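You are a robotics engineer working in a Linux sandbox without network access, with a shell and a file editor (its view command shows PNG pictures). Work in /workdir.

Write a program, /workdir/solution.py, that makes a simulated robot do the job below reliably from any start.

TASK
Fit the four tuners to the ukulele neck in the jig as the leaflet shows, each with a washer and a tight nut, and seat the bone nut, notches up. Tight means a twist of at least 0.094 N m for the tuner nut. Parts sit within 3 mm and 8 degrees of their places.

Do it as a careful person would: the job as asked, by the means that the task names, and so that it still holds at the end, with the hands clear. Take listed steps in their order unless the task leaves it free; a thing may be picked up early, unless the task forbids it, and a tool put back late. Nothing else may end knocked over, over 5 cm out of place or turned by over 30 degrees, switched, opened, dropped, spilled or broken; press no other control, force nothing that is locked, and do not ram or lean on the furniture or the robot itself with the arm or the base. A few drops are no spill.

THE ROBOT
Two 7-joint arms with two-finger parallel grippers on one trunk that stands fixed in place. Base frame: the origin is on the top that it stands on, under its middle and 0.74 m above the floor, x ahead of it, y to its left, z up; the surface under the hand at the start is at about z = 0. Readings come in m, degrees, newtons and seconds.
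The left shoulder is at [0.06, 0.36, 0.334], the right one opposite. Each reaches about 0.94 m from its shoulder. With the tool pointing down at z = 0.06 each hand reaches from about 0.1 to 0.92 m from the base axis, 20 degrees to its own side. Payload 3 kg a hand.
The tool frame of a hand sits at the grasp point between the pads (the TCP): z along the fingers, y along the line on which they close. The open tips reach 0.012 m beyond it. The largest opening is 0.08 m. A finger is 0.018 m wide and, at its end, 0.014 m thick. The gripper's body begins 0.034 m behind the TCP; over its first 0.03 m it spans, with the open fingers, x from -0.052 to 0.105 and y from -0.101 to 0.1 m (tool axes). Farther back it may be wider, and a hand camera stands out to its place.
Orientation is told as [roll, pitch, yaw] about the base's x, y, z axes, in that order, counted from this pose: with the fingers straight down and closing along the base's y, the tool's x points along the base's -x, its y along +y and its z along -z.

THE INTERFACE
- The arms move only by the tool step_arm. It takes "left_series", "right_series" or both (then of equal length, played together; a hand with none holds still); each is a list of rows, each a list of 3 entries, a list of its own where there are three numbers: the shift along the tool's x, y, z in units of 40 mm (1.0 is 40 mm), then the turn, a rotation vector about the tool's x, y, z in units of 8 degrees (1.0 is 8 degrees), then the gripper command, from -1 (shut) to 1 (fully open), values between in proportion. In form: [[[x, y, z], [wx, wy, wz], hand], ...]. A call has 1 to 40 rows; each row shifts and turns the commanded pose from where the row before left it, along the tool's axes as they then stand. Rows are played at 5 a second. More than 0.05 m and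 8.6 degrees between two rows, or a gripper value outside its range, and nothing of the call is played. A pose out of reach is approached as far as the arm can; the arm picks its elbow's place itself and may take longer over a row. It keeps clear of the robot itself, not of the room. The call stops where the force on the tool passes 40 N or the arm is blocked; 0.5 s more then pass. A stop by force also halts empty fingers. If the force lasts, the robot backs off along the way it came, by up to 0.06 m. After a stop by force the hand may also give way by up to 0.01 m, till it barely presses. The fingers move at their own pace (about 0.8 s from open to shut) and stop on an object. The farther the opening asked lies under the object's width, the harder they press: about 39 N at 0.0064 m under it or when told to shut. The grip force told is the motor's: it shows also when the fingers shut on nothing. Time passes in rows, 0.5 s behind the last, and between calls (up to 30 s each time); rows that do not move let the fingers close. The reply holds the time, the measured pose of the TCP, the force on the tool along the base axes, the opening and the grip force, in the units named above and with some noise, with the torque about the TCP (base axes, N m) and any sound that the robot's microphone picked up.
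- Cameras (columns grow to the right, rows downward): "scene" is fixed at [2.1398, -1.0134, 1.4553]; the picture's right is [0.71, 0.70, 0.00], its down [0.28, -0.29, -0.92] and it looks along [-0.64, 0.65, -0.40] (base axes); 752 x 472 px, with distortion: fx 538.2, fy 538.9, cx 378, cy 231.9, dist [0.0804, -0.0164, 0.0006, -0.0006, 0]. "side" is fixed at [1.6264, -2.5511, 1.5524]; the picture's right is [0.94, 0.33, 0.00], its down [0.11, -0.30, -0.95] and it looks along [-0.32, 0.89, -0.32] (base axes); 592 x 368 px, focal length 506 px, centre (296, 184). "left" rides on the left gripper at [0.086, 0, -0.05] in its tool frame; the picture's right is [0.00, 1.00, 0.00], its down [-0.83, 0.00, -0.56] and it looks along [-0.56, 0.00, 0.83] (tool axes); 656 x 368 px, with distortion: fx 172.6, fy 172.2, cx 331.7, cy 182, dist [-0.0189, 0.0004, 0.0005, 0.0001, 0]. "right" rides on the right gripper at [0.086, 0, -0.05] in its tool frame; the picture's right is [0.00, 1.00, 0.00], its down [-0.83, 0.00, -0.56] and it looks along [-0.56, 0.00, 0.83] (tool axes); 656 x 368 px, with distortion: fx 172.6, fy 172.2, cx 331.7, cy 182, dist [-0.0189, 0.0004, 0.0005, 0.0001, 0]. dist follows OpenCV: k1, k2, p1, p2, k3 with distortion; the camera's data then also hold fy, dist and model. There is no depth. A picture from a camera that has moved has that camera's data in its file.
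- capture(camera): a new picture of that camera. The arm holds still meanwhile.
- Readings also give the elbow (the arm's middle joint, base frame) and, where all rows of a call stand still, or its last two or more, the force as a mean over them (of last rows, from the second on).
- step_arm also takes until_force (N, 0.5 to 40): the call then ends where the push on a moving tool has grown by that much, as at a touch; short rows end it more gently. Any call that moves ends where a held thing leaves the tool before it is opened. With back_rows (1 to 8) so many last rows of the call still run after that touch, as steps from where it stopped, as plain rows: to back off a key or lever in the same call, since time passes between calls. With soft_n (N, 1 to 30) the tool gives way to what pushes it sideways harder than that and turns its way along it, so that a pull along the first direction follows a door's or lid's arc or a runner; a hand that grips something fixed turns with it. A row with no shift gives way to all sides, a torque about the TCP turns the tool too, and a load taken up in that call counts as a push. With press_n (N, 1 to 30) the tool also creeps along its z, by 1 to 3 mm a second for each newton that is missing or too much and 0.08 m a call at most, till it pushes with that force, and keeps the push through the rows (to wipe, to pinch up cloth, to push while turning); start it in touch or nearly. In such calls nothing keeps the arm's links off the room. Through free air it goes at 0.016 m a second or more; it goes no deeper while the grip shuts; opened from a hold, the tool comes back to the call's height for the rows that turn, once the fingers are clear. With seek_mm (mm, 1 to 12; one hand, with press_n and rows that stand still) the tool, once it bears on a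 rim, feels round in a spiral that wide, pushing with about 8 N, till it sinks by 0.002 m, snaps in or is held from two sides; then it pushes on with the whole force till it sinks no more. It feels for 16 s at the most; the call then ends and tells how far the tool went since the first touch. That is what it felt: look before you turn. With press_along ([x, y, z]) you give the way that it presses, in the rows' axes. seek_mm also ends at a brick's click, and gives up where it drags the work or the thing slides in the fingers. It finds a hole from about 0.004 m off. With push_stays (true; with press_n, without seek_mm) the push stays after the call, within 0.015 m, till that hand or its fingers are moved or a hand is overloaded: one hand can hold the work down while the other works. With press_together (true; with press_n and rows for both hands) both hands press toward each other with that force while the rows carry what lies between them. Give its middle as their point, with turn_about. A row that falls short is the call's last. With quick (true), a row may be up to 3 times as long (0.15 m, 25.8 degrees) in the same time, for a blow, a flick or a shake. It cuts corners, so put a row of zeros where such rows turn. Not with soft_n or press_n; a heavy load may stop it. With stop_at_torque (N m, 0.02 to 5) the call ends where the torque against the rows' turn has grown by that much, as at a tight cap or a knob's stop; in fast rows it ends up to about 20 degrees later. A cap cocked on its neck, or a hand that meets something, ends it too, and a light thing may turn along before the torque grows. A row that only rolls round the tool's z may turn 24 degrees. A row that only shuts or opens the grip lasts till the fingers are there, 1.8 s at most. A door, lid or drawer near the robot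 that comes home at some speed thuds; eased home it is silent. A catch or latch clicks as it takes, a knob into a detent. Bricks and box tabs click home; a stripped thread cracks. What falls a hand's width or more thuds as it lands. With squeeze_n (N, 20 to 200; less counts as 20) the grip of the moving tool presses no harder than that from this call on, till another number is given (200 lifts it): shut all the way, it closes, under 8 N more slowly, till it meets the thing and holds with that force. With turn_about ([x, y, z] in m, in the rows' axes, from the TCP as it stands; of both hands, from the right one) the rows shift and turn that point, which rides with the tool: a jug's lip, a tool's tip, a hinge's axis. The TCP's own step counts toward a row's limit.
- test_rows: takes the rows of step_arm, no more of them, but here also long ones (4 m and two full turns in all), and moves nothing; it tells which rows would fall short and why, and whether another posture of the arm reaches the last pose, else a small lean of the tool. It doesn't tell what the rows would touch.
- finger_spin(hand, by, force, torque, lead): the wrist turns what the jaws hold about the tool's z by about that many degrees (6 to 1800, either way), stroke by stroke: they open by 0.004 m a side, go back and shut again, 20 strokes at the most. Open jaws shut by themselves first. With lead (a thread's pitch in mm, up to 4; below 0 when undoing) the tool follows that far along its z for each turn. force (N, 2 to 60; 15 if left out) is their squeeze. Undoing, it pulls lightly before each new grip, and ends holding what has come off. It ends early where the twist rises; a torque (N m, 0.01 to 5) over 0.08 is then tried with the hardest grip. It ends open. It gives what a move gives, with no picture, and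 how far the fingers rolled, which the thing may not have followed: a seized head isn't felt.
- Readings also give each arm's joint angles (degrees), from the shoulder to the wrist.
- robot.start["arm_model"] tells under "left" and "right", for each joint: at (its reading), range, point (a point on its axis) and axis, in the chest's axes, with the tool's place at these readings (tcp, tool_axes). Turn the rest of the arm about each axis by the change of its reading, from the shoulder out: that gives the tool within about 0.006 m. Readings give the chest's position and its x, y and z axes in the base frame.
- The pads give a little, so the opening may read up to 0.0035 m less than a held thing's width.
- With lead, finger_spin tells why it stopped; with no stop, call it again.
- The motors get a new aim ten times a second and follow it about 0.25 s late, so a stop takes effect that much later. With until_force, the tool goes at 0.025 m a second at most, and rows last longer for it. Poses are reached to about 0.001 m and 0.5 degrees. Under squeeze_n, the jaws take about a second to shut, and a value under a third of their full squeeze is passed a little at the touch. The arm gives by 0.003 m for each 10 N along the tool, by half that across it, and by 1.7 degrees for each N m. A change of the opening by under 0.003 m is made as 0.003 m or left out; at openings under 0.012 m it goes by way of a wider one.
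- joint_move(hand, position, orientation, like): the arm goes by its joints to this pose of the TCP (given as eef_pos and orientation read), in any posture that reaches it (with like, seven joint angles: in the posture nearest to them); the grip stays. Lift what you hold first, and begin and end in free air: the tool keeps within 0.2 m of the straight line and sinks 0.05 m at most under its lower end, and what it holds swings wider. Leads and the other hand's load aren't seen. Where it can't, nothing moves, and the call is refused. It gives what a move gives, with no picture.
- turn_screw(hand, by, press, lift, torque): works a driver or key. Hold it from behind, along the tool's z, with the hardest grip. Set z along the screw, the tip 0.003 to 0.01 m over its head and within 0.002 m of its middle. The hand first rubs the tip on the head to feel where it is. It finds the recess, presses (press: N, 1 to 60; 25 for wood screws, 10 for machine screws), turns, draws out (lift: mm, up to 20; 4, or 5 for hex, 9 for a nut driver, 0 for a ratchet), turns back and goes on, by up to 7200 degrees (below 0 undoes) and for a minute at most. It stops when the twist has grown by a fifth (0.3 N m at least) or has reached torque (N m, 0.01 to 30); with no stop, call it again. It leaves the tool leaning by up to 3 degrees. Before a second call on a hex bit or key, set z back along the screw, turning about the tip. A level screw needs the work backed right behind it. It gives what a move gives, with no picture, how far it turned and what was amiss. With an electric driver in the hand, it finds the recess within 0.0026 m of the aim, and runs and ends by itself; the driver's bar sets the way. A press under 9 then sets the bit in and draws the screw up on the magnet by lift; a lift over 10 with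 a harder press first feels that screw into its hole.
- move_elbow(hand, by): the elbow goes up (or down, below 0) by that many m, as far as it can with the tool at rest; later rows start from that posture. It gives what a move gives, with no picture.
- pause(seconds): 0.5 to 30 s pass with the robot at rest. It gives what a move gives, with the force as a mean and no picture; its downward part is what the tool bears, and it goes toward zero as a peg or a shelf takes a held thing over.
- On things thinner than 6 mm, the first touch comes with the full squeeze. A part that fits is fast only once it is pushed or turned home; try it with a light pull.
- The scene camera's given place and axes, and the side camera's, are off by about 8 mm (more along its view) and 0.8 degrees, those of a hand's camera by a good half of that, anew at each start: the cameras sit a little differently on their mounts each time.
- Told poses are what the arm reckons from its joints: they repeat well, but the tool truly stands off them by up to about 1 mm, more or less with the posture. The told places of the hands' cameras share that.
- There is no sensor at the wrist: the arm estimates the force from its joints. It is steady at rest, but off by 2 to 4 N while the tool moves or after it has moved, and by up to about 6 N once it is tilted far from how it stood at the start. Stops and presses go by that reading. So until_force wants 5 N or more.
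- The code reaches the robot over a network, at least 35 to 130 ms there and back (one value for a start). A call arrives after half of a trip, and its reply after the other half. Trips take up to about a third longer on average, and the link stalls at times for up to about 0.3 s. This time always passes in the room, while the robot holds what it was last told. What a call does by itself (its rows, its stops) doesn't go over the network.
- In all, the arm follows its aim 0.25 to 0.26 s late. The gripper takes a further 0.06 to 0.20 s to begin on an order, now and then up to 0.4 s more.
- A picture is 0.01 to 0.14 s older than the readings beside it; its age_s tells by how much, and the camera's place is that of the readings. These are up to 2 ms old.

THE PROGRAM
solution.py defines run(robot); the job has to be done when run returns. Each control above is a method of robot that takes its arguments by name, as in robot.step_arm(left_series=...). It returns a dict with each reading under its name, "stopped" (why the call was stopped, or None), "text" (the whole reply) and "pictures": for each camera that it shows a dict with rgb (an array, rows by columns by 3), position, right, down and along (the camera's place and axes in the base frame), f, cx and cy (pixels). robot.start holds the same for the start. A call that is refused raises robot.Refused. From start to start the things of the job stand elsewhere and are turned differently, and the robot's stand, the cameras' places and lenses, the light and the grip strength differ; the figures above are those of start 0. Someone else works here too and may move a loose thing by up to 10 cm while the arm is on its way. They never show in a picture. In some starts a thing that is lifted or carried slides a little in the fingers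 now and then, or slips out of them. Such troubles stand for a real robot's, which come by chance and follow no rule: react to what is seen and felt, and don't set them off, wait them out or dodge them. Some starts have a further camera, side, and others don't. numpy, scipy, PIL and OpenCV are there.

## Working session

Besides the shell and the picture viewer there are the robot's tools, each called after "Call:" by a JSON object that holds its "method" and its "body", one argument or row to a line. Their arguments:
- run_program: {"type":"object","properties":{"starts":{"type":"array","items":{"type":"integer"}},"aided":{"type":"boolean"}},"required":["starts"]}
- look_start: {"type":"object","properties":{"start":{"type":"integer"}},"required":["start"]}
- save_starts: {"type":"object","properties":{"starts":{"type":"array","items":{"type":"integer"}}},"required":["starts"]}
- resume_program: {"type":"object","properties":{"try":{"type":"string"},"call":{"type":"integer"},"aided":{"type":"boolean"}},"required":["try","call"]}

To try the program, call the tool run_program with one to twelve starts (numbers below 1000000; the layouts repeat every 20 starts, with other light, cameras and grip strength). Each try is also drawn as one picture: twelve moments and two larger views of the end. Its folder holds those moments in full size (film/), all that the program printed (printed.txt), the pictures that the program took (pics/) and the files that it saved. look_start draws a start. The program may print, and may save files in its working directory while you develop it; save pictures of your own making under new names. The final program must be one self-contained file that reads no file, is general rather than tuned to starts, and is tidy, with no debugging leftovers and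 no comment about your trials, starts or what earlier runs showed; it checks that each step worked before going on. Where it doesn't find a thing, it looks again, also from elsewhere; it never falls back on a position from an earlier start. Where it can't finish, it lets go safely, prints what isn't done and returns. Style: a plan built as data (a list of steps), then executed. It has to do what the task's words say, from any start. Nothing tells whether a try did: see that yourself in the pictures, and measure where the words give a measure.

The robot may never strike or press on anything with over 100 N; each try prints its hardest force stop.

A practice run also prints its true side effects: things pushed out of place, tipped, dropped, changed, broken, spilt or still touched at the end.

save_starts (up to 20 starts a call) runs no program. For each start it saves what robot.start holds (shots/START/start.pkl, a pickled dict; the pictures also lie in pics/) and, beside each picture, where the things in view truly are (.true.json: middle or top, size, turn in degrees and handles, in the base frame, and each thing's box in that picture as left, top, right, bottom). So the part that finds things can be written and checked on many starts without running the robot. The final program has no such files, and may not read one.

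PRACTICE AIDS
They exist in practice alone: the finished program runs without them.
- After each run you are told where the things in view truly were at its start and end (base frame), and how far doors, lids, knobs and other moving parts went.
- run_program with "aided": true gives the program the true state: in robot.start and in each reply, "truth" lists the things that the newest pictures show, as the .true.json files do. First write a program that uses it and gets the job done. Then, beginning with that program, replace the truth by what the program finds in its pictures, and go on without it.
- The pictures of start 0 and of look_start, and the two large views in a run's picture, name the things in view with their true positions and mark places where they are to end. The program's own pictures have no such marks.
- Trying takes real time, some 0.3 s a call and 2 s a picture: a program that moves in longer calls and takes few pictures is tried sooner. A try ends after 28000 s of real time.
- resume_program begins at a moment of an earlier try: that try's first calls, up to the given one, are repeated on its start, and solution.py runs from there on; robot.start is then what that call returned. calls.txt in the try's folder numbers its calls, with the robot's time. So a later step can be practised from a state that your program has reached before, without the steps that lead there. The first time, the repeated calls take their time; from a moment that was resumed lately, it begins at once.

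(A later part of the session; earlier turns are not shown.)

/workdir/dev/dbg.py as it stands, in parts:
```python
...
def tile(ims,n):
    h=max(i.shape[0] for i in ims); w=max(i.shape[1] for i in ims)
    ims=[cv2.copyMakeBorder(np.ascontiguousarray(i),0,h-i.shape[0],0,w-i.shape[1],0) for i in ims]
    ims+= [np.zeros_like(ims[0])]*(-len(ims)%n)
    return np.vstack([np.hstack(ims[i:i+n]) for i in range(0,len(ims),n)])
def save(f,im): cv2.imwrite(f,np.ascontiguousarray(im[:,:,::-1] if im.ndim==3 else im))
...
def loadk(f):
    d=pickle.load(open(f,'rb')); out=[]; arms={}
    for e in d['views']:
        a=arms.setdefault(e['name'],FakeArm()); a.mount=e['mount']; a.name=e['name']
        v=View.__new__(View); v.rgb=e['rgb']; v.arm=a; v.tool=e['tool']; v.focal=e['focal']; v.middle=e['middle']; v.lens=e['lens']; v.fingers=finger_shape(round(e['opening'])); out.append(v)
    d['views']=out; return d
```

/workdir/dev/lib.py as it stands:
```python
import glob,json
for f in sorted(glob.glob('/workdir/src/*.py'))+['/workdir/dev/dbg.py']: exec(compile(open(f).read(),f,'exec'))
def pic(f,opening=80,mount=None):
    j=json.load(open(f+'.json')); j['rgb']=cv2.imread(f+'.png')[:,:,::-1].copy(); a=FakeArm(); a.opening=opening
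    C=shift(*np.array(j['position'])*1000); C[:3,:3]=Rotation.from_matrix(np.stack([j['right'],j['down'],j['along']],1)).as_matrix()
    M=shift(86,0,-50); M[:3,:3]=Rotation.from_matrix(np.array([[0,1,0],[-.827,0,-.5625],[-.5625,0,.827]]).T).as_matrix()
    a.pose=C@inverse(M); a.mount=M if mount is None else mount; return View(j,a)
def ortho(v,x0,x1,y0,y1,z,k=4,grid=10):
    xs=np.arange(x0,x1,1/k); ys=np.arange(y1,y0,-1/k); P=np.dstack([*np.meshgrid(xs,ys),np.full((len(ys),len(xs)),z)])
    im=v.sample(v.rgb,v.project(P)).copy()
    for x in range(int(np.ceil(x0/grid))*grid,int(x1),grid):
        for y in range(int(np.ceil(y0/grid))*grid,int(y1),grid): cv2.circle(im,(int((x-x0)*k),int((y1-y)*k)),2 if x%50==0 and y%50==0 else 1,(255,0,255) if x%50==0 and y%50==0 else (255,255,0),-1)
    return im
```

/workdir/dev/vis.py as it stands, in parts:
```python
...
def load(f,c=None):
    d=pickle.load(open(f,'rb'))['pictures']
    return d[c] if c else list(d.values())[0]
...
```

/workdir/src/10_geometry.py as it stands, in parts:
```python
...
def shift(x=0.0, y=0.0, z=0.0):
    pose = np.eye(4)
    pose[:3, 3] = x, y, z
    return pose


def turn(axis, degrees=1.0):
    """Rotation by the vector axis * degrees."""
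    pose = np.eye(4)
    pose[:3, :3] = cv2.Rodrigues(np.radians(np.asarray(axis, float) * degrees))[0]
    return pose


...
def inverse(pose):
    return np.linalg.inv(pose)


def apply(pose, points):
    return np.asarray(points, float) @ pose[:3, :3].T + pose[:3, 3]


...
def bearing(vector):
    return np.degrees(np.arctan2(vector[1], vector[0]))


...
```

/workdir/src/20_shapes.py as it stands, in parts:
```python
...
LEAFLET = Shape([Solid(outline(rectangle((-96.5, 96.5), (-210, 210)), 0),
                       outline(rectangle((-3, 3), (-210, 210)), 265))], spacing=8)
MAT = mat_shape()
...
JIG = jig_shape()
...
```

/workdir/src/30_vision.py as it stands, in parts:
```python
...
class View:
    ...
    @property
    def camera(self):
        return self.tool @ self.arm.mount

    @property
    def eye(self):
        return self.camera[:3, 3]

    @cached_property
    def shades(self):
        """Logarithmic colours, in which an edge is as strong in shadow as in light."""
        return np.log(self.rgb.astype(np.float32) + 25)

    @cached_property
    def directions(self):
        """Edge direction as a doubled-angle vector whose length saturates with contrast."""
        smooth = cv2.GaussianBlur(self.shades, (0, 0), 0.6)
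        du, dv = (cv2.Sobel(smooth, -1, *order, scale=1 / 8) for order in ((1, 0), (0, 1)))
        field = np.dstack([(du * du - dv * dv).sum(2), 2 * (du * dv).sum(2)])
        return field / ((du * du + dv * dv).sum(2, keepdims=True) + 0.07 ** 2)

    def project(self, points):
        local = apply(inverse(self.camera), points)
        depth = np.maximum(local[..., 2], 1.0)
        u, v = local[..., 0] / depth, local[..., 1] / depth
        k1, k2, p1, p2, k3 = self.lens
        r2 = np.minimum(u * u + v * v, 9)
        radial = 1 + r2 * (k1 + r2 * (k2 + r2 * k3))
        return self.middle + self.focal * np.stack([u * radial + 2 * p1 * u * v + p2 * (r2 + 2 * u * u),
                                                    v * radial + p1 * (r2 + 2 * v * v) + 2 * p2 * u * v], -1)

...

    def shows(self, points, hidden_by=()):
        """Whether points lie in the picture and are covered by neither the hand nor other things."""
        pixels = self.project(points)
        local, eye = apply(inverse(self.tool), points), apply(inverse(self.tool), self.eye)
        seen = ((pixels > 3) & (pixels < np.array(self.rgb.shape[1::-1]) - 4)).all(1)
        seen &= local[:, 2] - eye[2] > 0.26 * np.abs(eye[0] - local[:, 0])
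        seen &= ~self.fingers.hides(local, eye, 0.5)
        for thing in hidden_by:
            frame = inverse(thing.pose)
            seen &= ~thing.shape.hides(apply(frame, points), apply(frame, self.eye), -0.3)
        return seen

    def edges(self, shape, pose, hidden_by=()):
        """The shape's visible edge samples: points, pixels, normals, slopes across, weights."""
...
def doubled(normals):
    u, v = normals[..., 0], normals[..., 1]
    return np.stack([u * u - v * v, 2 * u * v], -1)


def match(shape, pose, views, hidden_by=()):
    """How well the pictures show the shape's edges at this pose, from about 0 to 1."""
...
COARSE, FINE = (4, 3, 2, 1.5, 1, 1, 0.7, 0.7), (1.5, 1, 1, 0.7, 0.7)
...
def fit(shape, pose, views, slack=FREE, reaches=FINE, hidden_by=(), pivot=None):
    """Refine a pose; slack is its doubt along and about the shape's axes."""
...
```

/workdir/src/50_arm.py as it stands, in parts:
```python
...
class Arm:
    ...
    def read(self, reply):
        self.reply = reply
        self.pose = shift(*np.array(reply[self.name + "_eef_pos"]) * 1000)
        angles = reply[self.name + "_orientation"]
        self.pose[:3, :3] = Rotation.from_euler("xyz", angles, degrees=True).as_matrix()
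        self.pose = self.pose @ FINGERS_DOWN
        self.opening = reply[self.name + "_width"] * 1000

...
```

Call:
{"method": "run_program", "body": {
  "starts": [6,10,11,12,13,14,15,16,18,19],
  "aided": true
}}

```text
start 6: the program ran to its end; ended at 158 s after 174 calls; force stops 0; side effects: none; picture: runs/029_start6/film.png
truly, at the start (base frame, m): ukulele tuner middle [0.558, -0.226, 0.032], turned 129.0 degrees; ukulele tuner middle [0.47, -0.203, 0.032], turned -107.0 degrees; ukulele tuner middle [0.477, -0.344, 0.022], turned -162.0 degrees; ukulele tuner middle [0.329, -0.285, 0.032], turned 58.0 degrees; ukulele neck middle [0.54, 0.062, 0.038], turned 90.0 degrees; brass tuner washer middle [0.375, 0.318, 0.019], turned 90.0 degrees; brass tuner washer middle [0.375, 0.364, 0.019], turned 90.0 degrees; brass tuner washer middle [0.329, 0.318, 0.019], turned 90.0 degrees; brass tuner washer middle [0.329, 0.364, 0.019], turned 90.0 degrees; white bone nut middle [0.492, 0.386, 0.015], turned 23.0 degrees; tuner nut middle [0.554, 0.318, 0.013], turned 57.0 degrees; tuner nut middle [0.602, 0.45, 0.003], turned -179.0 degrees; tuner nut middle [0.337, 0.455, 0.003], turned 89.0 degrees; tuner nut middle [0.369, 0.455, 0.003], turned -3.0 degrees; ukulele board middle [0.445, 0.06, 0.024], turned 90.0 degrees; maple neck jig middle [0.375, 0.06, 0.033], turned 90.0 degrees
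truly, at the end (base frame, m): ukulele tuner middle [0.558, -0.226, 0.032], turned 129.0 degrees; ukulele tuner middle [0.47, -0.203, 0.032], turned -107.0 degrees; ukulele tuner middle [0.477, -0.344, 0.022], turned -162.0 degrees; ukulele tuner middle [0.329, -0.285, 0.032], turned 58.0 degrees; ukulele neck middle [0.54, 0.062, 0.038], turned 90.0 degrees; brass tuner washer middle [0.375, 0.318, 0.019], turned 90.0 degrees; brass tuner washer middle [0.375, 0.364, 0.019], turned 90.0 degrees; brass tuner washer middle [0.329, 0.318, 0.019], turned 90.0 degrees; brass tuner washer middle [0.329, 0.364, 0.019], turned 90.0 degrees; white bone nut middle [0.492, 0.386, 0.015], turned 23.0 degrees; tuner nut middle [0.554, 0.318, 0.013], turned 57.0 degrees; tuner nut middle [0.369, 0.455, 0.003], turned -3.0 degrees
truly, parts that move: brown carton right bottom flap turns from 90 (shut) to 0 (open) degrees: 1 at the start, 1 to 1 on the way, 1 at the end

start 10: the program ran to its end; ended at 162 s after 174 calls; force stops 0; side effects: none; picture: runs/029_start10/film.png
truly, at the start (base frame, m): ukulele tuner middle [0.277, -0.334, 0.027], turned 43.0 degrees; ukulele tuner middle [0.491, -0.286, 0.032], turned -22.0 degrees; ukulele tuner middle [0.502, -0.375, 0.032], turned -102.0 degrees; ukulele tuner middle [0.366, -0.347, 0.032], turned 9.0 degrees; ukulele neck middle [0.54, -0.038, 0.038], turned 90.0 degrees; brass tuner washer middle [0.375, 0.218, 0.019], turned 90.0 degrees; brass tuner washer middle [0.375, 0.264, 0.019], turned 90.0 degrees; white bone nut middle [0.507, 0.353, 0.005], turned -49.0 degrees; tuner nut middle [0.375, 0.237, 0.013], turned 125.0 degrees; tuner nut middle [0.444, 0.335, 0.003], turned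 -96.0 degrees; tuner nut middle [0.513, 0.235, 0.013], turned 174.0 degrees; ukulele board middle [0.445, -0.04, 0.024], turned 90.0 degrees; maple neck jig middle [0.375, -0.04, 0.033], turned 90.0 degrees
truly, at the end (base frame, m): ukulele tuner middle [0.277, -0.334, 0.027], turned 43.0 degrees; ukulele tuner middle [0.491, -0.286, 0.032], turned -22.0 degrees; ukulele tuner middle [0.502, -0.375, 0.032], turned -102.0 degrees; ukulele tuner middle [0.366, -0.347, 0.032], turned 9.0 degrees; ukulele neck middle [0.54, -0.038, 0.038], turned 90.0 degrees; brass tuner washer middle [0.375, 0.218, 0.019], turned 90.0 degrees; brass tuner washer middle [0.375, 0.264, 0.019], turned 90.0 degrees; brass tuner washer middle [0.329, 0.218, 0.019], turned 90.0 degrees; brass tuner washer middle [0.329, 0.264, 0.019], turned 90.0 degrees; white bone nut middle [0.507, 0.353, 0.005], turned -49.0 degrees; tuner nut middle [0.375, 0.237, 0.013], turned 125.0 degrees; tuner nut middle [0.413, 0.395, 0.003], turned -97.0 degrees
truly, parts that move: brown carton left bottom flap turns from 90 (shut) to 0 (open) degrees: -1.1 at the start, -1.1 to -1.1 on the way, -1.1 at the end; brown carton right bottom flap turns from 90 (shut) to 0 (open) degrees: 1 at the start, 1 to 1 on the way, 1 at the end

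start 11: the program ran to its end; ended at 151 s after 174 calls; force stops 0; side effects: none; picture: runs/029_start11/film.png
truly, at the start (base frame, m): ukulele tuner middle [0.414, -0.236, 0.032], turned 2.0 degrees; ukulele tuner middle [0.348, -0.395, 0.022], turned -51.0 degrees; ukulele tuner middle [0.46, -0.372, 0.025], turned -39.0 degrees; ukulele tuner middle [0.458, -0.299, 0.032], turned -109.0 degrees; ukulele neck middle [0.54, 0.012, 0.038], turned 90.0 degrees; brass tuner washer middle [0.375, 0.268, 0.019], turned 90.0 degrees; brass tuner washer middle [0.375, 0.314, 0.019], turned 90.0 degrees; brass tuner washer middle [0.329, 0.268, 0.019], turned 90.0 degrees; brass tuner washer middle [0.329, 0.314, 0.019], turned 90.0 degrees; white bone nut middle [0.414, 0.341, 0.015], turned 180.0 degrees; tuner nut middle [0.362, 0.379, 0.003], turned 146.0 degrees; tuner nut middle [0.579, 0.297, 0.013], turned 81.0 degrees; tuner nut middle [0.489, 0.376, 0.007], turned 164.0 degrees; tuner nut middle [0.587, 0.341, 0.013], turned 126.0 degrees; ukulele board middle [0.445, 0.01, 0.024], turned 90.0 degrees; maple neck jig middle [0.375, 0.01, 0.033], turned 90.0 degrees
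truly, at the end (base frame, m): ukulele tuner middle [0.414, -0.236, 0.032], turned 2.0 degrees; ukulele tuner middle [0.348, -0.395, 0.022], turned -51.0 degrees; ukulele tuner middle [0.46, -0.372, 0.025], turned -39.0 degrees; ukulele tuner middle [0.458, -0.299, 0.032], turned -109.0 degrees; ukulele neck middle [0.54, 0.012, 0.038], turned 90.0 degrees; brass tuner washer middle [0.375, 0.268, 0.019], turned 90.0 degrees; brass tuner washer middle [0.375, 0.314, 0.019], turned 90.0 degrees; brass tuner washer middle [0.329, 0.268, 0.019], turned 90.0 degrees; brass tuner washer middle [0.329, 0.314, 0.019], turned 90.0 degrees; white bone nut middle [0.414, 0.341, 0.015], turned 180.0 degrees; tuner nut middle [0.362, 0.379, 0.003], turned 146.0 degrees; tuner nut middle [0.579, 0.297, 0.013], turned 81.0 degrees; tuner nut middle [0.489, 0.376, 0.007], turned 164.0 degrees

start 12: the program ran to its end; ended at 165 s after 174 calls; force stops 0; side effects: none; picture: runs/029_start12/film.png
truly, at the start (base frame, m): ukulele tuner middle [0.513, -0.331, 0.022], turned 112.0 degrees; ukulele tuner middle [0.441, -0.311, 0.026], turned 112.0 degrees; ukulele tuner middle [0.374, -0.317, 0.026], turned 145.0 degrees; ukulele tuner middle [0.334, -0.201, 0.032], turned -127.0 degrees; ukulele neck middle [0.573, -0.033, 0.038], turned 91.0 degrees; brass tuner washer middle [0.375, 0.318, 0.019], turned 90.0 degrees; brass tuner washer middle [0.375, 0.364, 0.019], turned 90.0 degrees; brass tuner washer middle [0.329, 0.318, 0.019], turned 90.0 degrees; brass tuner washer middle [0.329, 0.364, 0.019], turned 90.0 degrees; tuner nut middle [0.427, 0.428, 0.003], turned 164.0 degrees; tuner nut middle [0.355, 0.43, 0.003], turned -119.0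 degrees; tuner nut middle [0.594, 0.319, 0.013], turned 85.0 degrees; tuner nut middle [0.447, 0.316, 0.013], turned -161.0 degrees; maple neck jig middle [0.375, 0.06, 0.033], turned 90.0 degrees; ukulele board middle [0.445, 0.06, 0.024], turned 90.0 degrees; ukulele leaflet middle [0.17, 0.06, 0.133], turned 90.0 degrees
truly, at the end (base frame, m): ukulele tuner middle [0.513, -0.331, 0.022], turned 112.0 degrees; ukulele tuner middle [0.441, -0.311, 0.026], turned 112.0 degrees; ukulele tuner middle [0.374, -0.317, 0.026], turned 145.0 degrees; ukulele tuner middle [0.334, -0.201, 0.032], turned -127.0 degrees; ukulele neck middle [0.573, -0.033, 0.038], turned 91.0 degrees; brass tuner washer middle [0.375, 0.318, 0.019], turned 90.0 degrees; brass tuner washer middle [0.375, 0.364, 0.019], turned 90.0 degrees; brass tuner washer middle [0.329, 0.318, 0.019], turned 90.0 degrees; brass tuner washer middle [0.329, 0.364, 0.019], turned 90.0 degrees; white bone nut middle [0.298, 0.361, 0.015], turned -23.0 degrees; tuner nut middle [0.427, 0.428, 0.003], turned 164.0 degrees; tuner nut middle [0.355, 0.43, 0.003], turned -119.0 degrees; tuner nut middle [0.594, 0.319, 0.013], turned 85.0 degrees; tuner nut middle [0.447, 0.316, 0.013], turned -161.0 degrees
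truly, parts that move: brown carton right bottom flap turns from 90 (shut) to 0 (open) degrees: 1 at the start, 1 to 1 on the way, 1 at the end

start 13: the program ran to its end; ended at 163 s after 174 calls; force stops 0; side effects: none; picture: runs/029_start13/film.png
truly, at the start (base frame, m): ukulele tuner middle [0.625, -0.275, 0.032], turned 93.0 degrees; ukulele tuner middle [0.56, -0.351, 0.032], turned -3.0 degrees; ukulele tuner middle [0.507, -0.425, 0.025], turned 158.0 degrees; ukulele tuner middle [0.451, -0.336, 0.032], turned -73.0 degrees; ukulele neck middle [0.59, -0.038, 0.038], turned 90.0 degrees; brass tuner washer middle [0.425, 0.218, 0.019], turned 90.0 degrees; brass tuner washer middle [0.425, 0.264, 0.019], turned 90.0 degrees; brass tuner washer middle [0.379, 0.218, 0.019], turned 90.0 degrees; brass tuner washer middle [0.379, 0.264, 0.019], turned 90.0 degrees; white bone nut middle [0.485, 0.322, 0.014], turned -4.0 degrees; tuner nut middle [0.322, 0.235, 0.003], turned 131.0 degrees; tuner nut middle [0.647, 0.256, 0.013], turned -26.0 degrees; tuner nut middle [0.349, 0.283, 0.013], turned 160.0 degrees; tuner nut middle [0.605, 0.331, 0.003], turned 149.0 degrees; maple neck jig middle [0.425, -0.04, 0.033], turned 90.0 degrees; ukulele board middle [0.495, -0.04, 0.024], turned 90.0 degrees
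truly, at the end (base frame, m): ukulele tuner middle [0.625, -0.275, 0.032], turned 93.0 degrees; ukulele tuner middle [0.56, -0.351, 0.032], turned -3.0 degrees; ukulele tuner middle [0.507, -0.425, 0.025], turned 158.0 degrees; ukulele tuner middle [0.451, -0.336, 0.032], turned -73.0 degrees; ukulele neck middle [0.59, -0.038, 0.038], turned 90.0 degrees; brass tuner washer middle [0.425, 0.218, 0.019], turned 90.0 degrees; brass tuner washer middle [0.425, 0.264, 0.019], turned 90.0 degrees; brass tuner washer middle [0.379, 0.218, 0.019], turned 90.0 degrees; white bone nut middle [0.485, 0.322, 0.014], turned -4.0 degrees; tuner nut middle [0.647, 0.256, 0.013], turned -26.0 degrees; tuner nut middle [0.605, 0.331, 0.003], turned 149.0 degrees
truly, parts that move: brown carton left bottom flap turns from 90 (shut) to 0 (open) degrees: -1.1 at the start, -1.1 to -1.1 on the way, -1.1 at the end; brown carton right bottom flap turns from 90 (shut) to 0 (open) degrees: 1 at the start, 1 to 1 on the way, 1 at the end

start 14: the program ran to its end; ended at 161 s after 174 calls; force stops 0; side effects: none; picture: runs/029_start14/film.png
truly, at the start (base frame, m): ukulele tuner middle [0.49, -0.39, 0.007], turned 88.0 degrees; ukulele tuner middle [0.454, -0.235, 0.032], turned -74.0 degrees; ukulele tuner middle [0.564, -0.314, 0.032], turned -116.0 degrees; ukulele tuner middle [0.38, -0.328, 0.032], turned 118.0 degrees; ukulele neck middle [0.59, 0.012, 0.038], turned 90.0 degrees; brass tuner washer middle [0.425, 0.268, 0.019], turned 90.0 degrees; brass tuner washer middle [0.425, 0.314, 0.019], turned 90.0 degrees; brass tuner washer middle [0.379, 0.268, 0.019], turned 90.0 degrees; brass tuner washer middle [0.379, 0.314, 0.019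], turned 90.0 degrees; white bone nut middle [0.583, 0.336, 0.015], turned -87.0 degrees; tuner nut middle [0.496, 0.379, 0.003], turned -171.0 degrees; tuner nut middle [0.595, 0.368, 0.013], turned 123.0 degrees; ukulele board middle [0.495, 0.01, 0.024], turned 90.0 degrees; maple neck jig middle [0.425, 0.01, 0.033], turned 90.0 degrees; ukulele leaflet middle [0.215, 0.036, 0.133], turned 88.0 degrees
truly, at the end (base frame, m): ukulele tuner middle [0.49, -0.39, 0.007], turned 88.0 degrees; ukulele tuner middle [0.454, -0.235, 0.032], turned -74.0 degrees; ukulele tuner middle [0.564, -0.314, 0.032], turned -116.0 degrees; ukulele tuner middle [0.38, -0.328, 0.032], turned 118.0 degrees; ukulele neck middle [0.59, 0.012, 0.038], turned 90.0 degrees; brass tuner washer middle [0.425, 0.268, 0.019], turned 90.0 degrees; brass tuner washer middle [0.425, 0.314, 0.019], turned 90.0 degrees; brass tuner washer middle [0.379, 0.268, 0.019], turned 90.0 degrees; brass tuner washer middle [0.379, 0.314, 0.019], turned 90.0 degrees; white bone nut middle [0.583, 0.336, 0.015], turned -87.0 degrees; tuner nut middle [0.496, 0.379, 0.003], turned -171.0 degrees; tuner nut middle [0.595, 0.368, 0.013], turned 123.0 degrees

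start 15: the program ran to its end; ended at 150 s after 174 calls; force stops 0; side effects: none; picture: runs/029_start15/film.png
truly, at the start (base frame, m): ukulele tuner middle [0.53, -0.361, 0.032], turned 165.0 degrees; ukulele tuner middle [0.606, -0.311, 0.032], turned -25.0 degrees; ukulele tuner middle [0.541, -0.305, 0.032], turned 72.0 degrees; ukulele tuner middle [0.438, -0.447, 0.022], turned 170.0 degrees; ukulele neck middle [0.59, -0.038, 0.038], turned 90.0 degrees; brass tuner washer middle [0.425, 0.218, 0.019], turned 90.0 degrees; brass tuner washer middle [0.425, 0.264, 0.019], turned 90.0 degrees; brass tuner washer middle [0.379, 0.218, 0.019], turned 90.0 degrees; brass tuner washer middle [0.379, 0.264, 0.019], turned 90.0 degrees; tuner nut middle [0.595, 0.307, 0.013], turned 85.0 degrees; tuner nut middle [0.552, 0.286, 0.013], turned 31.0 degrees; tuner nut middle [0.624, 0.301, 0.013], turned -94.0 degrees; tuner nut middle [0.393, 0.23, 0.013], turned -76.0 degrees; maple neck jig middle [0.425, -0.04, 0.033], turned 90.0 degrees; ukulele board middle [0.495, -0.04, 0.024], turned 90.0 degrees; ukulele leaflet middle [0.217, -0.023, 0.133], turned 90.0 degrees
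truly, at the end (base frame, m): ukulele tuner middle [0.53, -0.361, 0.032], turned 165.0 degrees; ukulele tuner middle [0.606, -0.311, 0.032], turned -25.0 degrees; ukulele tuner middle [0.541, -0.305, 0.032], turned 72.0 degrees; ukulele tuner middle [0.438, -0.447, 0.022], turned 170.0 degrees; ukulele neck middle [0.59, -0.038, 0.038], turned 90.0 degrees; brass tuner washer middle [0.425, 0.218, 0.019], turned 90.0 degrees; brass tuner washer middle [0.425, 0.264, 0.019], turned 90.0 degrees; brass tuner washer middle [0.379, 0.218, 0.019], turned 90.0 degrees; brass tuner washer middle [0.379, 0.264, 0.019], turned 90.0 degrees; white bone nut middle [0.345, 0.28, 0.015], turned -34.0 degrees; tuner nut middle [0.552, 0.286, 0.013], turned 31.0 degrees; tuner nut middle [0.393, 0.23, 0.013], turned -76.0 degrees
truly, parts that move: brown carton right bottom flap turns from 90 (shut) to 0 (open) degrees: 1 at the start, 1 to 1 on the way, 1 at the end

start 16: the program ran to its end; ended at 146 s after 174 calls; force stops 0; side effects: none; picture: runs/029_start16/film.png
truly, at the start (base frame, m): ukulele tuner middle [0.468, -0.252, 0.032], turned -12.0 degrees; ukulele tuner middle [0.347, -0.377, 0.022], turned 148.0 degrees; ukulele tuner middle [0.4, -0.237, 0.032], turned 119.0 degrees; ukulele tuner middle [0.478, -0.396, 0.012], turned -110.0 degrees; ukulele neck middle [0.572, -0.092, 0.04], turned -91.0 degrees; brass tuner washer middle [0.425, 0.268, 0.019], turned 90.0 degrees; brass tuner washer middle [0.425, 0.314, 0.019], turned 90.0 degrees; brass tuner washer middle [0.379, 0.268, 0.019], turned 90.0 degrees; brass tuner washer middle [0.379, 0.314, 0.019], turned 90.0 degrees; white bone nut middle [0.623, 0.323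, 0.015], turned 2.0 degrees; tuner nut middle [0.64, 0.258, 0.013], turned -5.0 degrees; tuner nut middle [0.394, 0.301, 0.013], turned -13.0 degrees; tuner nut middle [0.518, 0.335, 0.013], turned 131.0 degrees; tuner nut middle [0.45, 0.295, 0.013], turned 161.0 degrees; maple neck jig middle [0.425, 0.01, 0.033], turned 90.0 degrees; ukulele board middle [0.495, 0.01, 0.024], turned 90.0 degrees
truly, at the end (base frame, m): ukulele tuner middle [0.468, -0.252, 0.032], turned -12.0 degrees; ukulele tuner middle [0.347, -0.377, 0.022], turned 148.0 degrees; ukulele tuner middle [0.4, -0.237, 0.032], turned 119.0 degrees; ukulele tuner middle [0.478, -0.396, 0.012], turned -110.0 degrees; ukulele neck middle [0.572, -0.092, 0.04], turned -91.0 degrees; brass tuner washer middle [0.425, 0.268, 0.019], turned 90.0 degrees; brass tuner washer middle [0.425, 0.314, 0.019], turned 90.0 degrees; brass tuner washer middle [0.379, 0.268, 0.019], turned 90.0 degrees; brass tuner washer middle [0.379, 0.314, 0.019], turned 90.0 degrees; white bone nut middle [0.623, 0.323, 0.015], turned 2.0 degrees; tuner nut middle [0.64, 0.258, 0.013], turned -5.0 degrees; tuner nut middle [0.394, 0.301, 0.013], turned -13.0 degrees; tuner nut middle [0.518, 0.335, 0.013], turned 131.0 degrees; tuner nut middle [0.45, 0.295, 0.013], turned 161.0 degrees

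start 18: the program ran to its end; ended at 171 s after 174 calls; force stops 0; side effects: none; picture: runs/029_start18/film.png
truly, at the start (base frame, m): ukulele tuner middle [0.461, -0.431, 0.022], turned 131.0 degrees; ukulele tuner middle [0.516, -0.27, 0.032], turned -89.0 degrees; ukulele tuner middle [0.547, -0.326, 0.032], turned 57.0 degrees; ukulele tuner middle [0.298, -0.442, 0.022], turned 93.0 degrees; ukulele neck middle [0.54, -0.038, 0.038], turned 90.0 degrees; white bone nut middle [0.495, 0.315, 0.015], turned 52.0 degrees; tuner nut middle [0.563, 0.285, 0.013], turned -42.0 degrees; tuner nut middle [0.393, 0.311, 0.013], turned 134.0 degrees; tuner nut middle [0.593, 0.233, 0.013], turned 16.0 degrees; maple neck jig middle [0.375, -0.04, 0.033], turned 90.0 degrees; ukulele board middle [0.445, -0.04, 0.024], turned 90.0 degrees
truly, at the end (base frame, m): ukulele tuner middle [0.461, -0.431, 0.022], turned 131.0 degrees; ukulele tuner middle [0.516, -0.27, 0.032], turned -89.0 degrees; ukulele tuner middle [0.547, -0.326, 0.032], turned 57.0 degrees; ukulele tuner middle [0.298, -0.442, 0.022], turned 93.0 degrees; ukulele neck middle [0.54, -0.038, 0.038], turned 90.0 degrees; brass tuner washer middle [0.375, 0.218, 0.019], turned 90.0 degrees; brass tuner washer middle [0.375, 0.264, 0.019], turned 90.0 degrees; brass tuner washer middle [0.329, 0.218, 0.019], turned 90.0 degrees; brass tuner washer middle [0.329, 0.264, 0.019], turned 90.0 degrees; white bone nut middle [0.495, 0.315, 0.015], turned 52.0 degrees; tuner nut middle [0.357, 0.214, 0.013], turned 42.0 degrees; tuner nut middle [0.563, 0.285, 0.013], turned -42.0 degrees; tuner nut middle [0.393, 0.311, 0.013], turned 134.0 degrees; tuner nut middle [0.593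, 0.233, 0.013], turned 16.0 degrees
truly, parts that move: brown carton left bottom flap turns from 90 (shut) to 0 (open) degrees: -1.1 at the start, -1.1 to -1.1 on the way, -1.1 at the end

start 19: the program ran to its end; ended at 146 s after 174 calls; force stops 0; side effects: none; picture: runs/029_start19/film.png
truly, at the start (base frame, m): ukulele tuner middle [0.466, -0.29, 0.032], turned 36.0 degrees; ukulele tuner middle [0.529, -0.268, 0.032], turned 100.0 degrees; ukulele tuner middle [0.386, -0.341, 0.032], turned -45.0 degrees; ukulele tuner middle [0.45, -0.401, 0.022], turned 95.0 degrees; ukulele neck middle [0.59, 0.012, 0.038], turned 90.0 degrees; brass tuner washer middle [0.425, 0.268, 0.019], turned 90.0 degrees; brass tuner washer middle [0.425, 0.314, 0.019], turned 90.0 degrees; brass tuner washer middle [0.379, 0.268, 0.019], turned 90.0 degrees; brass tuner washer middle [0.379, 0.314, 0.019], turned 90.0 degrees; white bone nut middle [0.638, 0.298, 0.015], turned -46.0 degrees; tuner nut middle [0.457, 0.407, 0.003], turned -110.0 degrees; tuner nut middle [0.599, 0.261, 0.013], turned 59.0 degrees; tuner nut middle [0.633, 0.394, 0.003], turned -154.0 degrees; tuner nut middle [0.424, 0.341, 0.013], turned -112.0 degrees; maple neck jig middle [0.425, 0.01, 0.033], turned 90.0 degrees; ukulele board middle [0.495, 0.01, 0.024], turned 90.0 degrees
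truly, at the end (base frame, m): ukulele tuner middle [0.466, -0.29, 0.032], turned 36.0 degrees; ukulele tuner middle [0.529, -0.268, 0.032], turned 100.0 degrees; ukulele tuner middle [0.386, -0.341, 0.032], turned -45.0 degrees; ukulele tuner middle [0.45, -0.401, 0.022], turned 95.0 degrees; ukulele neck middle [0.59, 0.012, 0.038], turned 90.0 degrees; brass tuner washer middle [0.425, 0.268, 0.019], turned 90.0 degrees; brass tuner washer middle [0.425, 0.314, 0.019], turned 90.0 degrees; brass tuner washer middle [0.379, 0.268, 0.019], turned 90.0 degrees; brass tuner washer middle [0.379, 0.314, 0.019], turned 90.0 degrees; white bone nut middle [0.638, 0.298, 0.015], turned -46.0 degrees; tuner nut middle [0.457, 0.407, 0.003], turned -110.0 degrees; tuner nut middle [0.599, 0.261, 0.013], turned 59.0 degrees; tuner nut middle [0.633, 0.394, 0.003], turned -154.0 degrees; tuner nut middle [0.424, 0.341, 0.013], turned -112.0 degrees
```

```bash
cd /workdir && mkdir -p data && for d in runs/028_start* runs/029_start*; do s=${d##*start}; ln -sfn ../$d data/$s; done; ls data; cat data/*/printed.txt | head; du -sh runs; df -h . | tail -1
cat > /tmp/a.py <<'E'
exec(open('/workdir/dev/lib.py').read())
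ims=[loadk(f'data/{s}/over.pkl')['views'][0].rgb[:300,60:600] for s in (1,4,5,7,12,16,17,0,13,19,11,2)]
save('v/a.png',tile(ims,3))
E
python3 /tmp/a.py
```

```text
0
1
10
11
12
13
14
15
16
17
18
19
2
3
4
5
6
7
8
9
1.7G	runs
/dev/vda        252G  3.2G   79G   4% /
```

View /workdir/v/a.png

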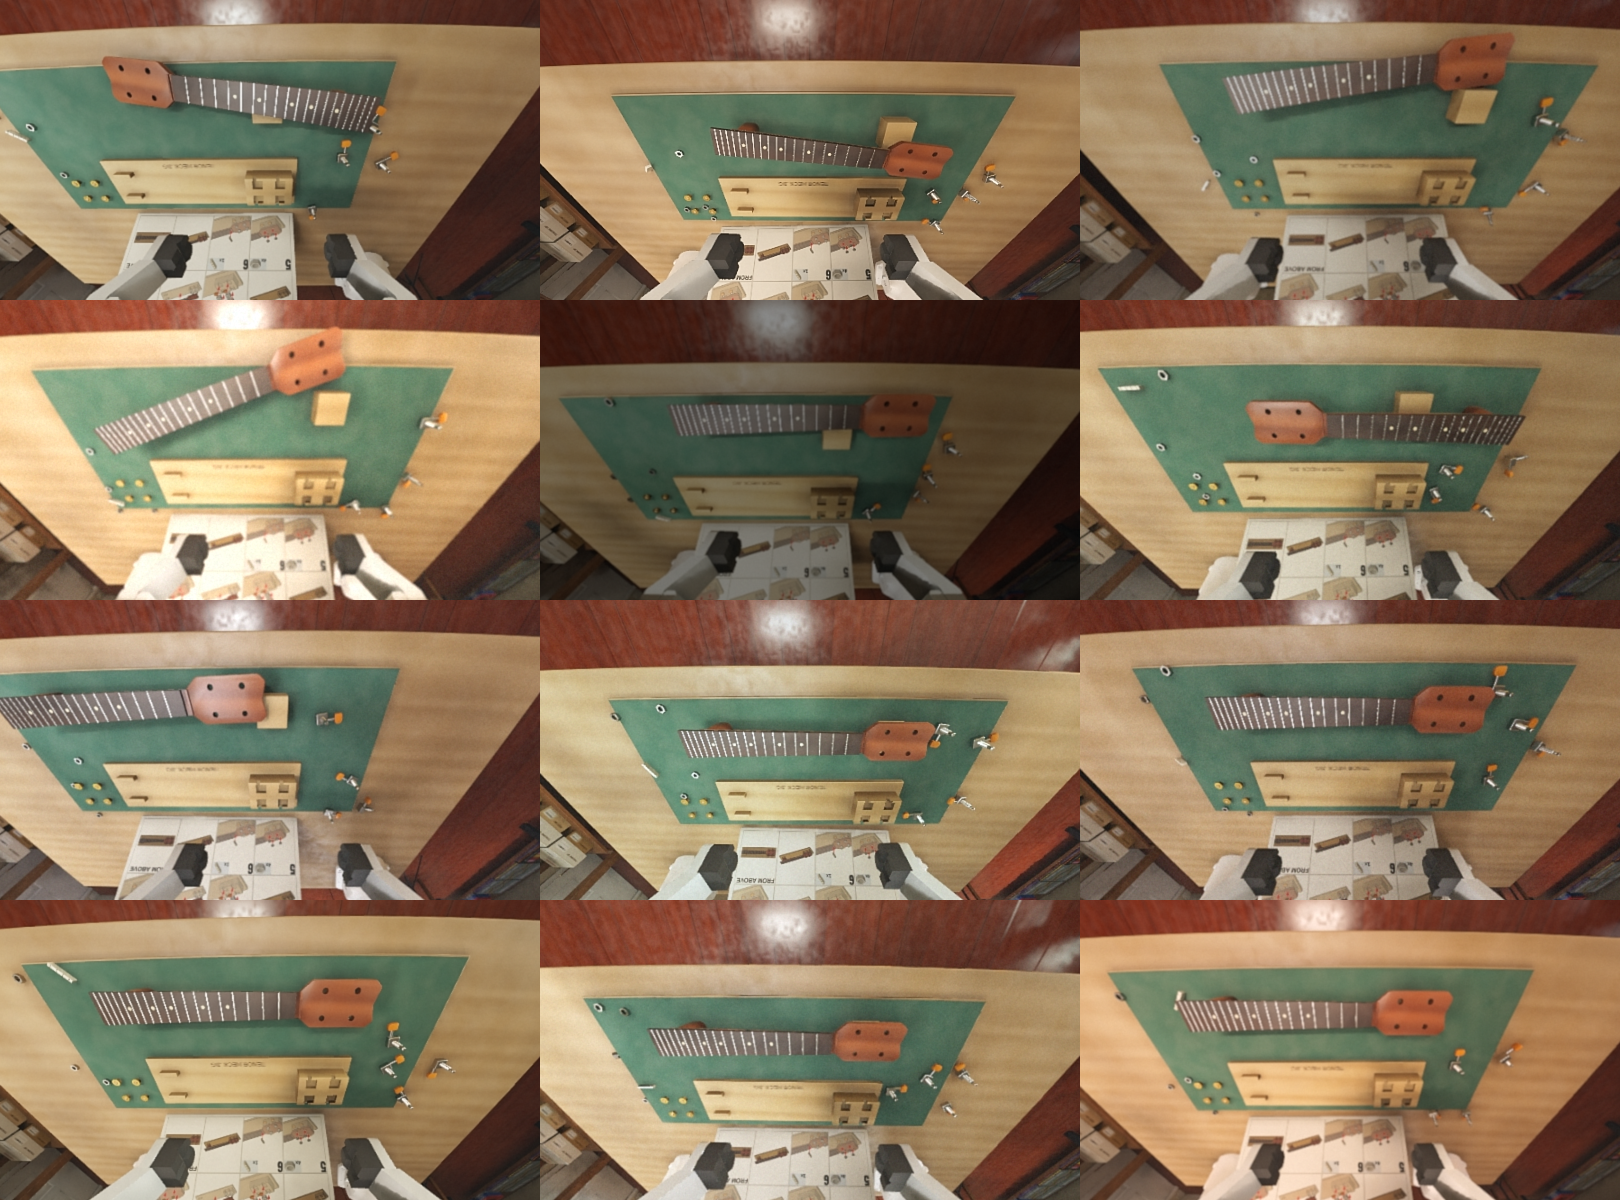

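```bash
cd /workdir && cat >> src/30_vision.py <<'E'
def rough_match(shape, poses, views, blur, thin):
    """The match of many poses at once, on blurred edges and with every thin-th sample."""
    chosen = np.random.default_rng(0).permutation(len(shape.points))[::thin]
    points, tangents, weights = shape.points[chosen], shape.tangents[chosen], shape.weights[chosen]
    total, weight = np.zeros(len(poses)), np.full(len(poses), 3.0)
    for view in views:
        field = cv2.GaussianBlur(view.directions * view.open_pixels[..., None], (0, 0), blur)
        for part in np.array_split(np.arange(len(poses)), len(poses) * len(chosen) // 300000 + 1):
            local = (inverse(view.camera) @ poses[part])[:, :3].astype(np.float32)
            eyes = -np.einsum("nji,nj->ni", local[..., :3], local[..., 3])
            front_a, front_b = (eyes @ face[chosen].T > (points * face[chosen]).sum(1)
                                for face in (shape.face_a, shape.face_b))
            pose, sample = np.nonzero(np.where(shape.outline_only[chosen], front_a ^ front_b, front_a | front_b))
            place = (local @ np.c_[points, np.ones(len(points))].T.astype(np.float32))[pose, :, sample]
            way = (local[..., :3] @ tangents.T.astype(np.float32))[pose, :, sample]
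            along = way[:, :2] - place[:, :2] * way[:, 2:] / place[:, 2:]
            length = np.linalg.norm(along, axis=1) + 1e-9
            pixels = view.pixels(place)
            counts = weights[sample] * np.minimum(length, 1) * view.pick(view.open_pixels, pixels)
            agree = -(view.pick(field, pixels) * doubled(along / length[:, None])).sum(1)
            total[part] += np.bincount(pose, agree * counts, len(part))
            weight[part] += np.bincount(pose, counts, len(part))
    return total / np.maximum(weight, 0.6 * weight.max())


def search(shape, poses, views, blur=1.5, thin=3, count=1, apart=6.0):
    """The best matching of many poses, each unlike the better ones."""
    found, scores = [], rough_match(shape, poses, views, blur, thin)
    order = np.argsort(-scores)[:3000]
    tips = np.einsum("nij,kj->nki", poses[order, :3, :3], shape.centre + np.diag(shape.half)) + poses[order, None, :3, 3]
    while len(order) and len(found) < count:
        found.append(poses[order[0]])
        unlike = np.linalg.norm(tips - tips[0], axis=2).max(1) > apart
        order, tips = order[unlike], tips[unlike]
    return found


def steps(reach, step):
    return np.arange(-(reach // step), reach // step + 1) * step


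def grid(xs, ys, zs=(0,)):
    return np.stack(np.meshgrid(xs, ys, zs, indexing="ij"), -1)


def spread(turns, places, anchor=(0, 0, 0)):
    """Every turn combined with every place of the anchor."""
    places = np.reshape(places, (-1, 3))
    poses = np.repeat(np.asarray(turns) @ shift(*-np.asarray(anchor, float)), len(places), 0)
    poses[:, :3, 3] += np.tile(places, (len(turns), 1))
    return poses


E
python3 - <<'E'
s=open('/workdir/src/30_vision.py').read()
s=s.replace('''    def project(self, points):
        local = apply(inverse(self.camera), points)
        depth''','''    @cached_property
    def open_pixels(self):
        """Where the picture shows something else than the hand itself."""
        mask = np.zeros(self.rgb.shape[:2], np.uint8)
        mask[2:int(self.middle[1] + 0.78 * self.focal[1]), 2:-2] = 1
        for solid in self.fingers.solids:
            corners = self.project(apply(self.tool, solid.corners))
            cv2.fillConvexPoly(mask, cv2.convexHull(corners.round().astype(np.int32)), 0)
        return cv2.erode(mask, np.ones((3, 3))).astype(np.float32)

    def project(self, points):
        return self.pixels(apply(inverse(self.camera), points))

    def pixels(self, local):
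        depth''')
s=s.replace('''        k1, k2, p1, p2, k3 = self.lens
''','''        k1, k2, p1, p2, k3 = self.lens.tolist()
''')
s=s.replace('''    def shows(self''','''    def pick(self, image, pixels):
        columns, rows = (np.clip(pixels[..., i] + 0.5, 0, image.shape[1 - i] - 1).astype(int) for i in (0, 1))
        return image[rows, columns]

    def shows(self''')
open('/workdir/src/30_vision.py','w').write(s)
E
cat >> dev/lib.py <<'E'
import time
def D(s,n): return loadk(f'/workdir/data/{s}/{n}.pkl')
def TR(s,name): return [t for t in pickle.load(open(f'/workdir/data/{s}/truth.pkl','rb')) if name in t['name']]
def cen(t): return np.array(t['centre'])*1000
def draw(v,items,k=1):
    im=cv2.resize(v.rgb,None,fx=k,fy=k)
    for n,it in enumerate(items):
        for q in (v.edges(*it)[1]+.5)*k-.5: cv2.circle(im,tuple(np.round(q*16).astype(int)),10,[(255,0,255),(0,255,255),(255,255,0),(0,0,255)][n%4],-1,cv2.LINE_AA,4)
    return im
E
cat > /tmp/a.py <<'E'
exec(open('/workdir/dev/lib.py').read())
ims=[]
for s in range(20):
    V=D(s,'over')['views']; t0=time.time()
    P=spread([turn(Z,a) for a in steps(12,1.5)],grid(400+steps(120,6),steps(220,8)))
    m=search(MAT,P,V,3,5)[0]; m=fit(MAT,m,V,(8,8,0,0,0,2),(6,4,3,2,1.5,1))
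    P=spread([m[:]@shift(*-m[:3,3]*0)@turn(Z,a) for a in steps(12,1.5)],grid(steps(40,4),steps(60,4)))
    j=search(JIG,P,V,1.5,5)[0]; j=fit(JIG,j,V,(4,4,0,0,0,2),COARSE)
    P=spread([m@turn(Z,a) for a in steps(8,2)],grid(-207+steps(45,3),steps(60,4)))
    l=search(LEAFLET,P,V,1.5,3)[0]; l=fit(LEAFLET,l,V,(4,4,0,0,0,2),COARSE)
    tj=cen(TR(s,'jig')[0]); tl=TR(s,'leaflet')
    print(s,(m[:2,3]-tj[:2]).round(1),round(bearing(m[:3,0]),1),(j[:2,3]-tj[:2]).round(1),round(bearing(j[:3,0]),1),(l[:2,3]-tj[:2]).round(0),round(bearing(l[:3,0]),1),((cen(tl[0])-tj)[:2],tl[0]['yaw']) if tl else '',np.array([match(a,b,V) for a,b in((MAT,m),(JIG,j),(LEAFLET,l))]),round(time.time()-t0,1))
    if s in(0,7,12,14): ims.append(draw(V[1],[(MAT,m),(JIG,j),(LEAFLET,l)]))
save('v/a.png',tile(ims,2))
E
python3 /tmp/a.py
```

```text
0 [-4.4 10.7] -0.2 [-3.2  4.7] 0.1 [-219.  -10.] -1.5 (array([-209.,  -12.]), 88.0) [0.67 0.67 0.67] 1.6
1 [-3.2  3.2] 0.4 [1.6 9.2] 0.5 [-207.   10.] 0.5 (array([-205.,    0.]), 90.0) [0.4  0.63 0.58] 1.6
2 [-11.    9.5] -0.0 [-5.7  3.3] -0.1 [-220.  -44.] -0.1 (array([-212.,   19.]), 90.0) [0.4  0.66 0.45] 1.6
3 [-0.1 -4.4] -0.1 [ 0.1 -4.4] -0.3 [-219.   -7.] 0.7 (array([-212.,   -8.]), 91.0) [0.57 0.62 0.66] 1.7
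4 [ 0.3 -0.3] 0.0 [3.6 0. ] -0.5 [-170.    2.] -0.6 (array([-210.,   50.]), 92.0) [0.56 0.71 0.45] 1.8
5 [-1.  -1.5] 0.5 [0.1 0.1] -0.1 [-215.   13.] -0.0 (array([-211.,   12.]), 90.0) [0.54 0.67 0.62] 1.8
6 [-2.1  3.5] -0.1 [ 5.  -1.8] -0.2 [-204.    3.] -0.2 (array([-205.,    0.]), 90.0) [0.5  0.68 0.55] 1.8
7 [-7.5  1. ] 0.5 [-1.   2.2] -0.3 [-217.  -46.] -0.6 (array([-212.,   17.]), 89.0) [0.27 0.61 0.41] 1.8
8 [-3.6 -0.9] -0.3 [3.  5.6] 0.1 [-207.  -22.] -0.7 (array([-206.,  -13.]), 89.0) [0.48 0.66 0.59] 1.9
9 [-4.3 -4.9] 0.1 [-0.4  0.5] -0.0 [-210.    1.] -0.2 (array([-205.,    0.]), 90.0) [0.39 0.72 0.69] 2.1
10 [-3.5 -6.7] -0.0 [-4.2 -5.4] -1.1 [-215.  -20.] 0.8 (array([-206.,   72.]), 91.0) [0.62 0.56 0.43] 2.0
11 [-4.1  1.7] -0.5 [-5.4  1.5] -0.8 [-218.  -59.] -1.0 (array([-205.,    0.]), 90.0) [0.7  0.59 0.44] 1.9
12 [-1.4 -8.1] 0.1 [7.  5.2] -0.2 [-199.   11.] -0.2 (array([-205.,    0.]), 90.0) [0.39 0.58 0.57] 1.9
13 [-3.7 -3.3] 0.4 [-3.4 -2.6] 0.1 [-214.   -3.] 0.2 (array([-205.,    0.]), 90.0) [0.55 0.62 0.67] 1.9
14 [ -2.2 -17.4] -0.3 [5.1 0.2] -0.7 [-185.  -74.] -0.8 (array([-210.,   26.]), 88.0) [0.37 0.64 0.44] 2.0
15 [-12.1   1.3] 0.4 [-4.8 11.7] 0.5 [-215.   22.] 1.1 (array([-208.,   17.]), 90.0) [0.39 0.61 0.61] 1.9
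16 [-7.9  9.6] -0.1 [-8.1 -1. ] -0.1 [-224.  -46.] 0.7 (array([-210.,   13.]), 91.0) [0.6  0.56 0.4 ] 1.9
17 [-11.2   5.2] 0.1 [-7.1  1.5] 0.0 [-220.    0.] -0.8 (array([-207.,   -4.]), 89.0) [0.51 0.66 0.56] 2.0
18 [-3.1 17. ] 0.2 [7.3 9.1] -0.1 [-201.    4.] 1.7 (array([-207.,   24.]), 91.0) [0.52 0.62 0.52] 1.9
19 [ 2.9 -3.9] 0.3 [ 3.5 -2.8] 0.1 [-213.   26.] 0.3 (array([-210.,   26.]), 90.0) [0.68 0.63 0.54] 1.9
```

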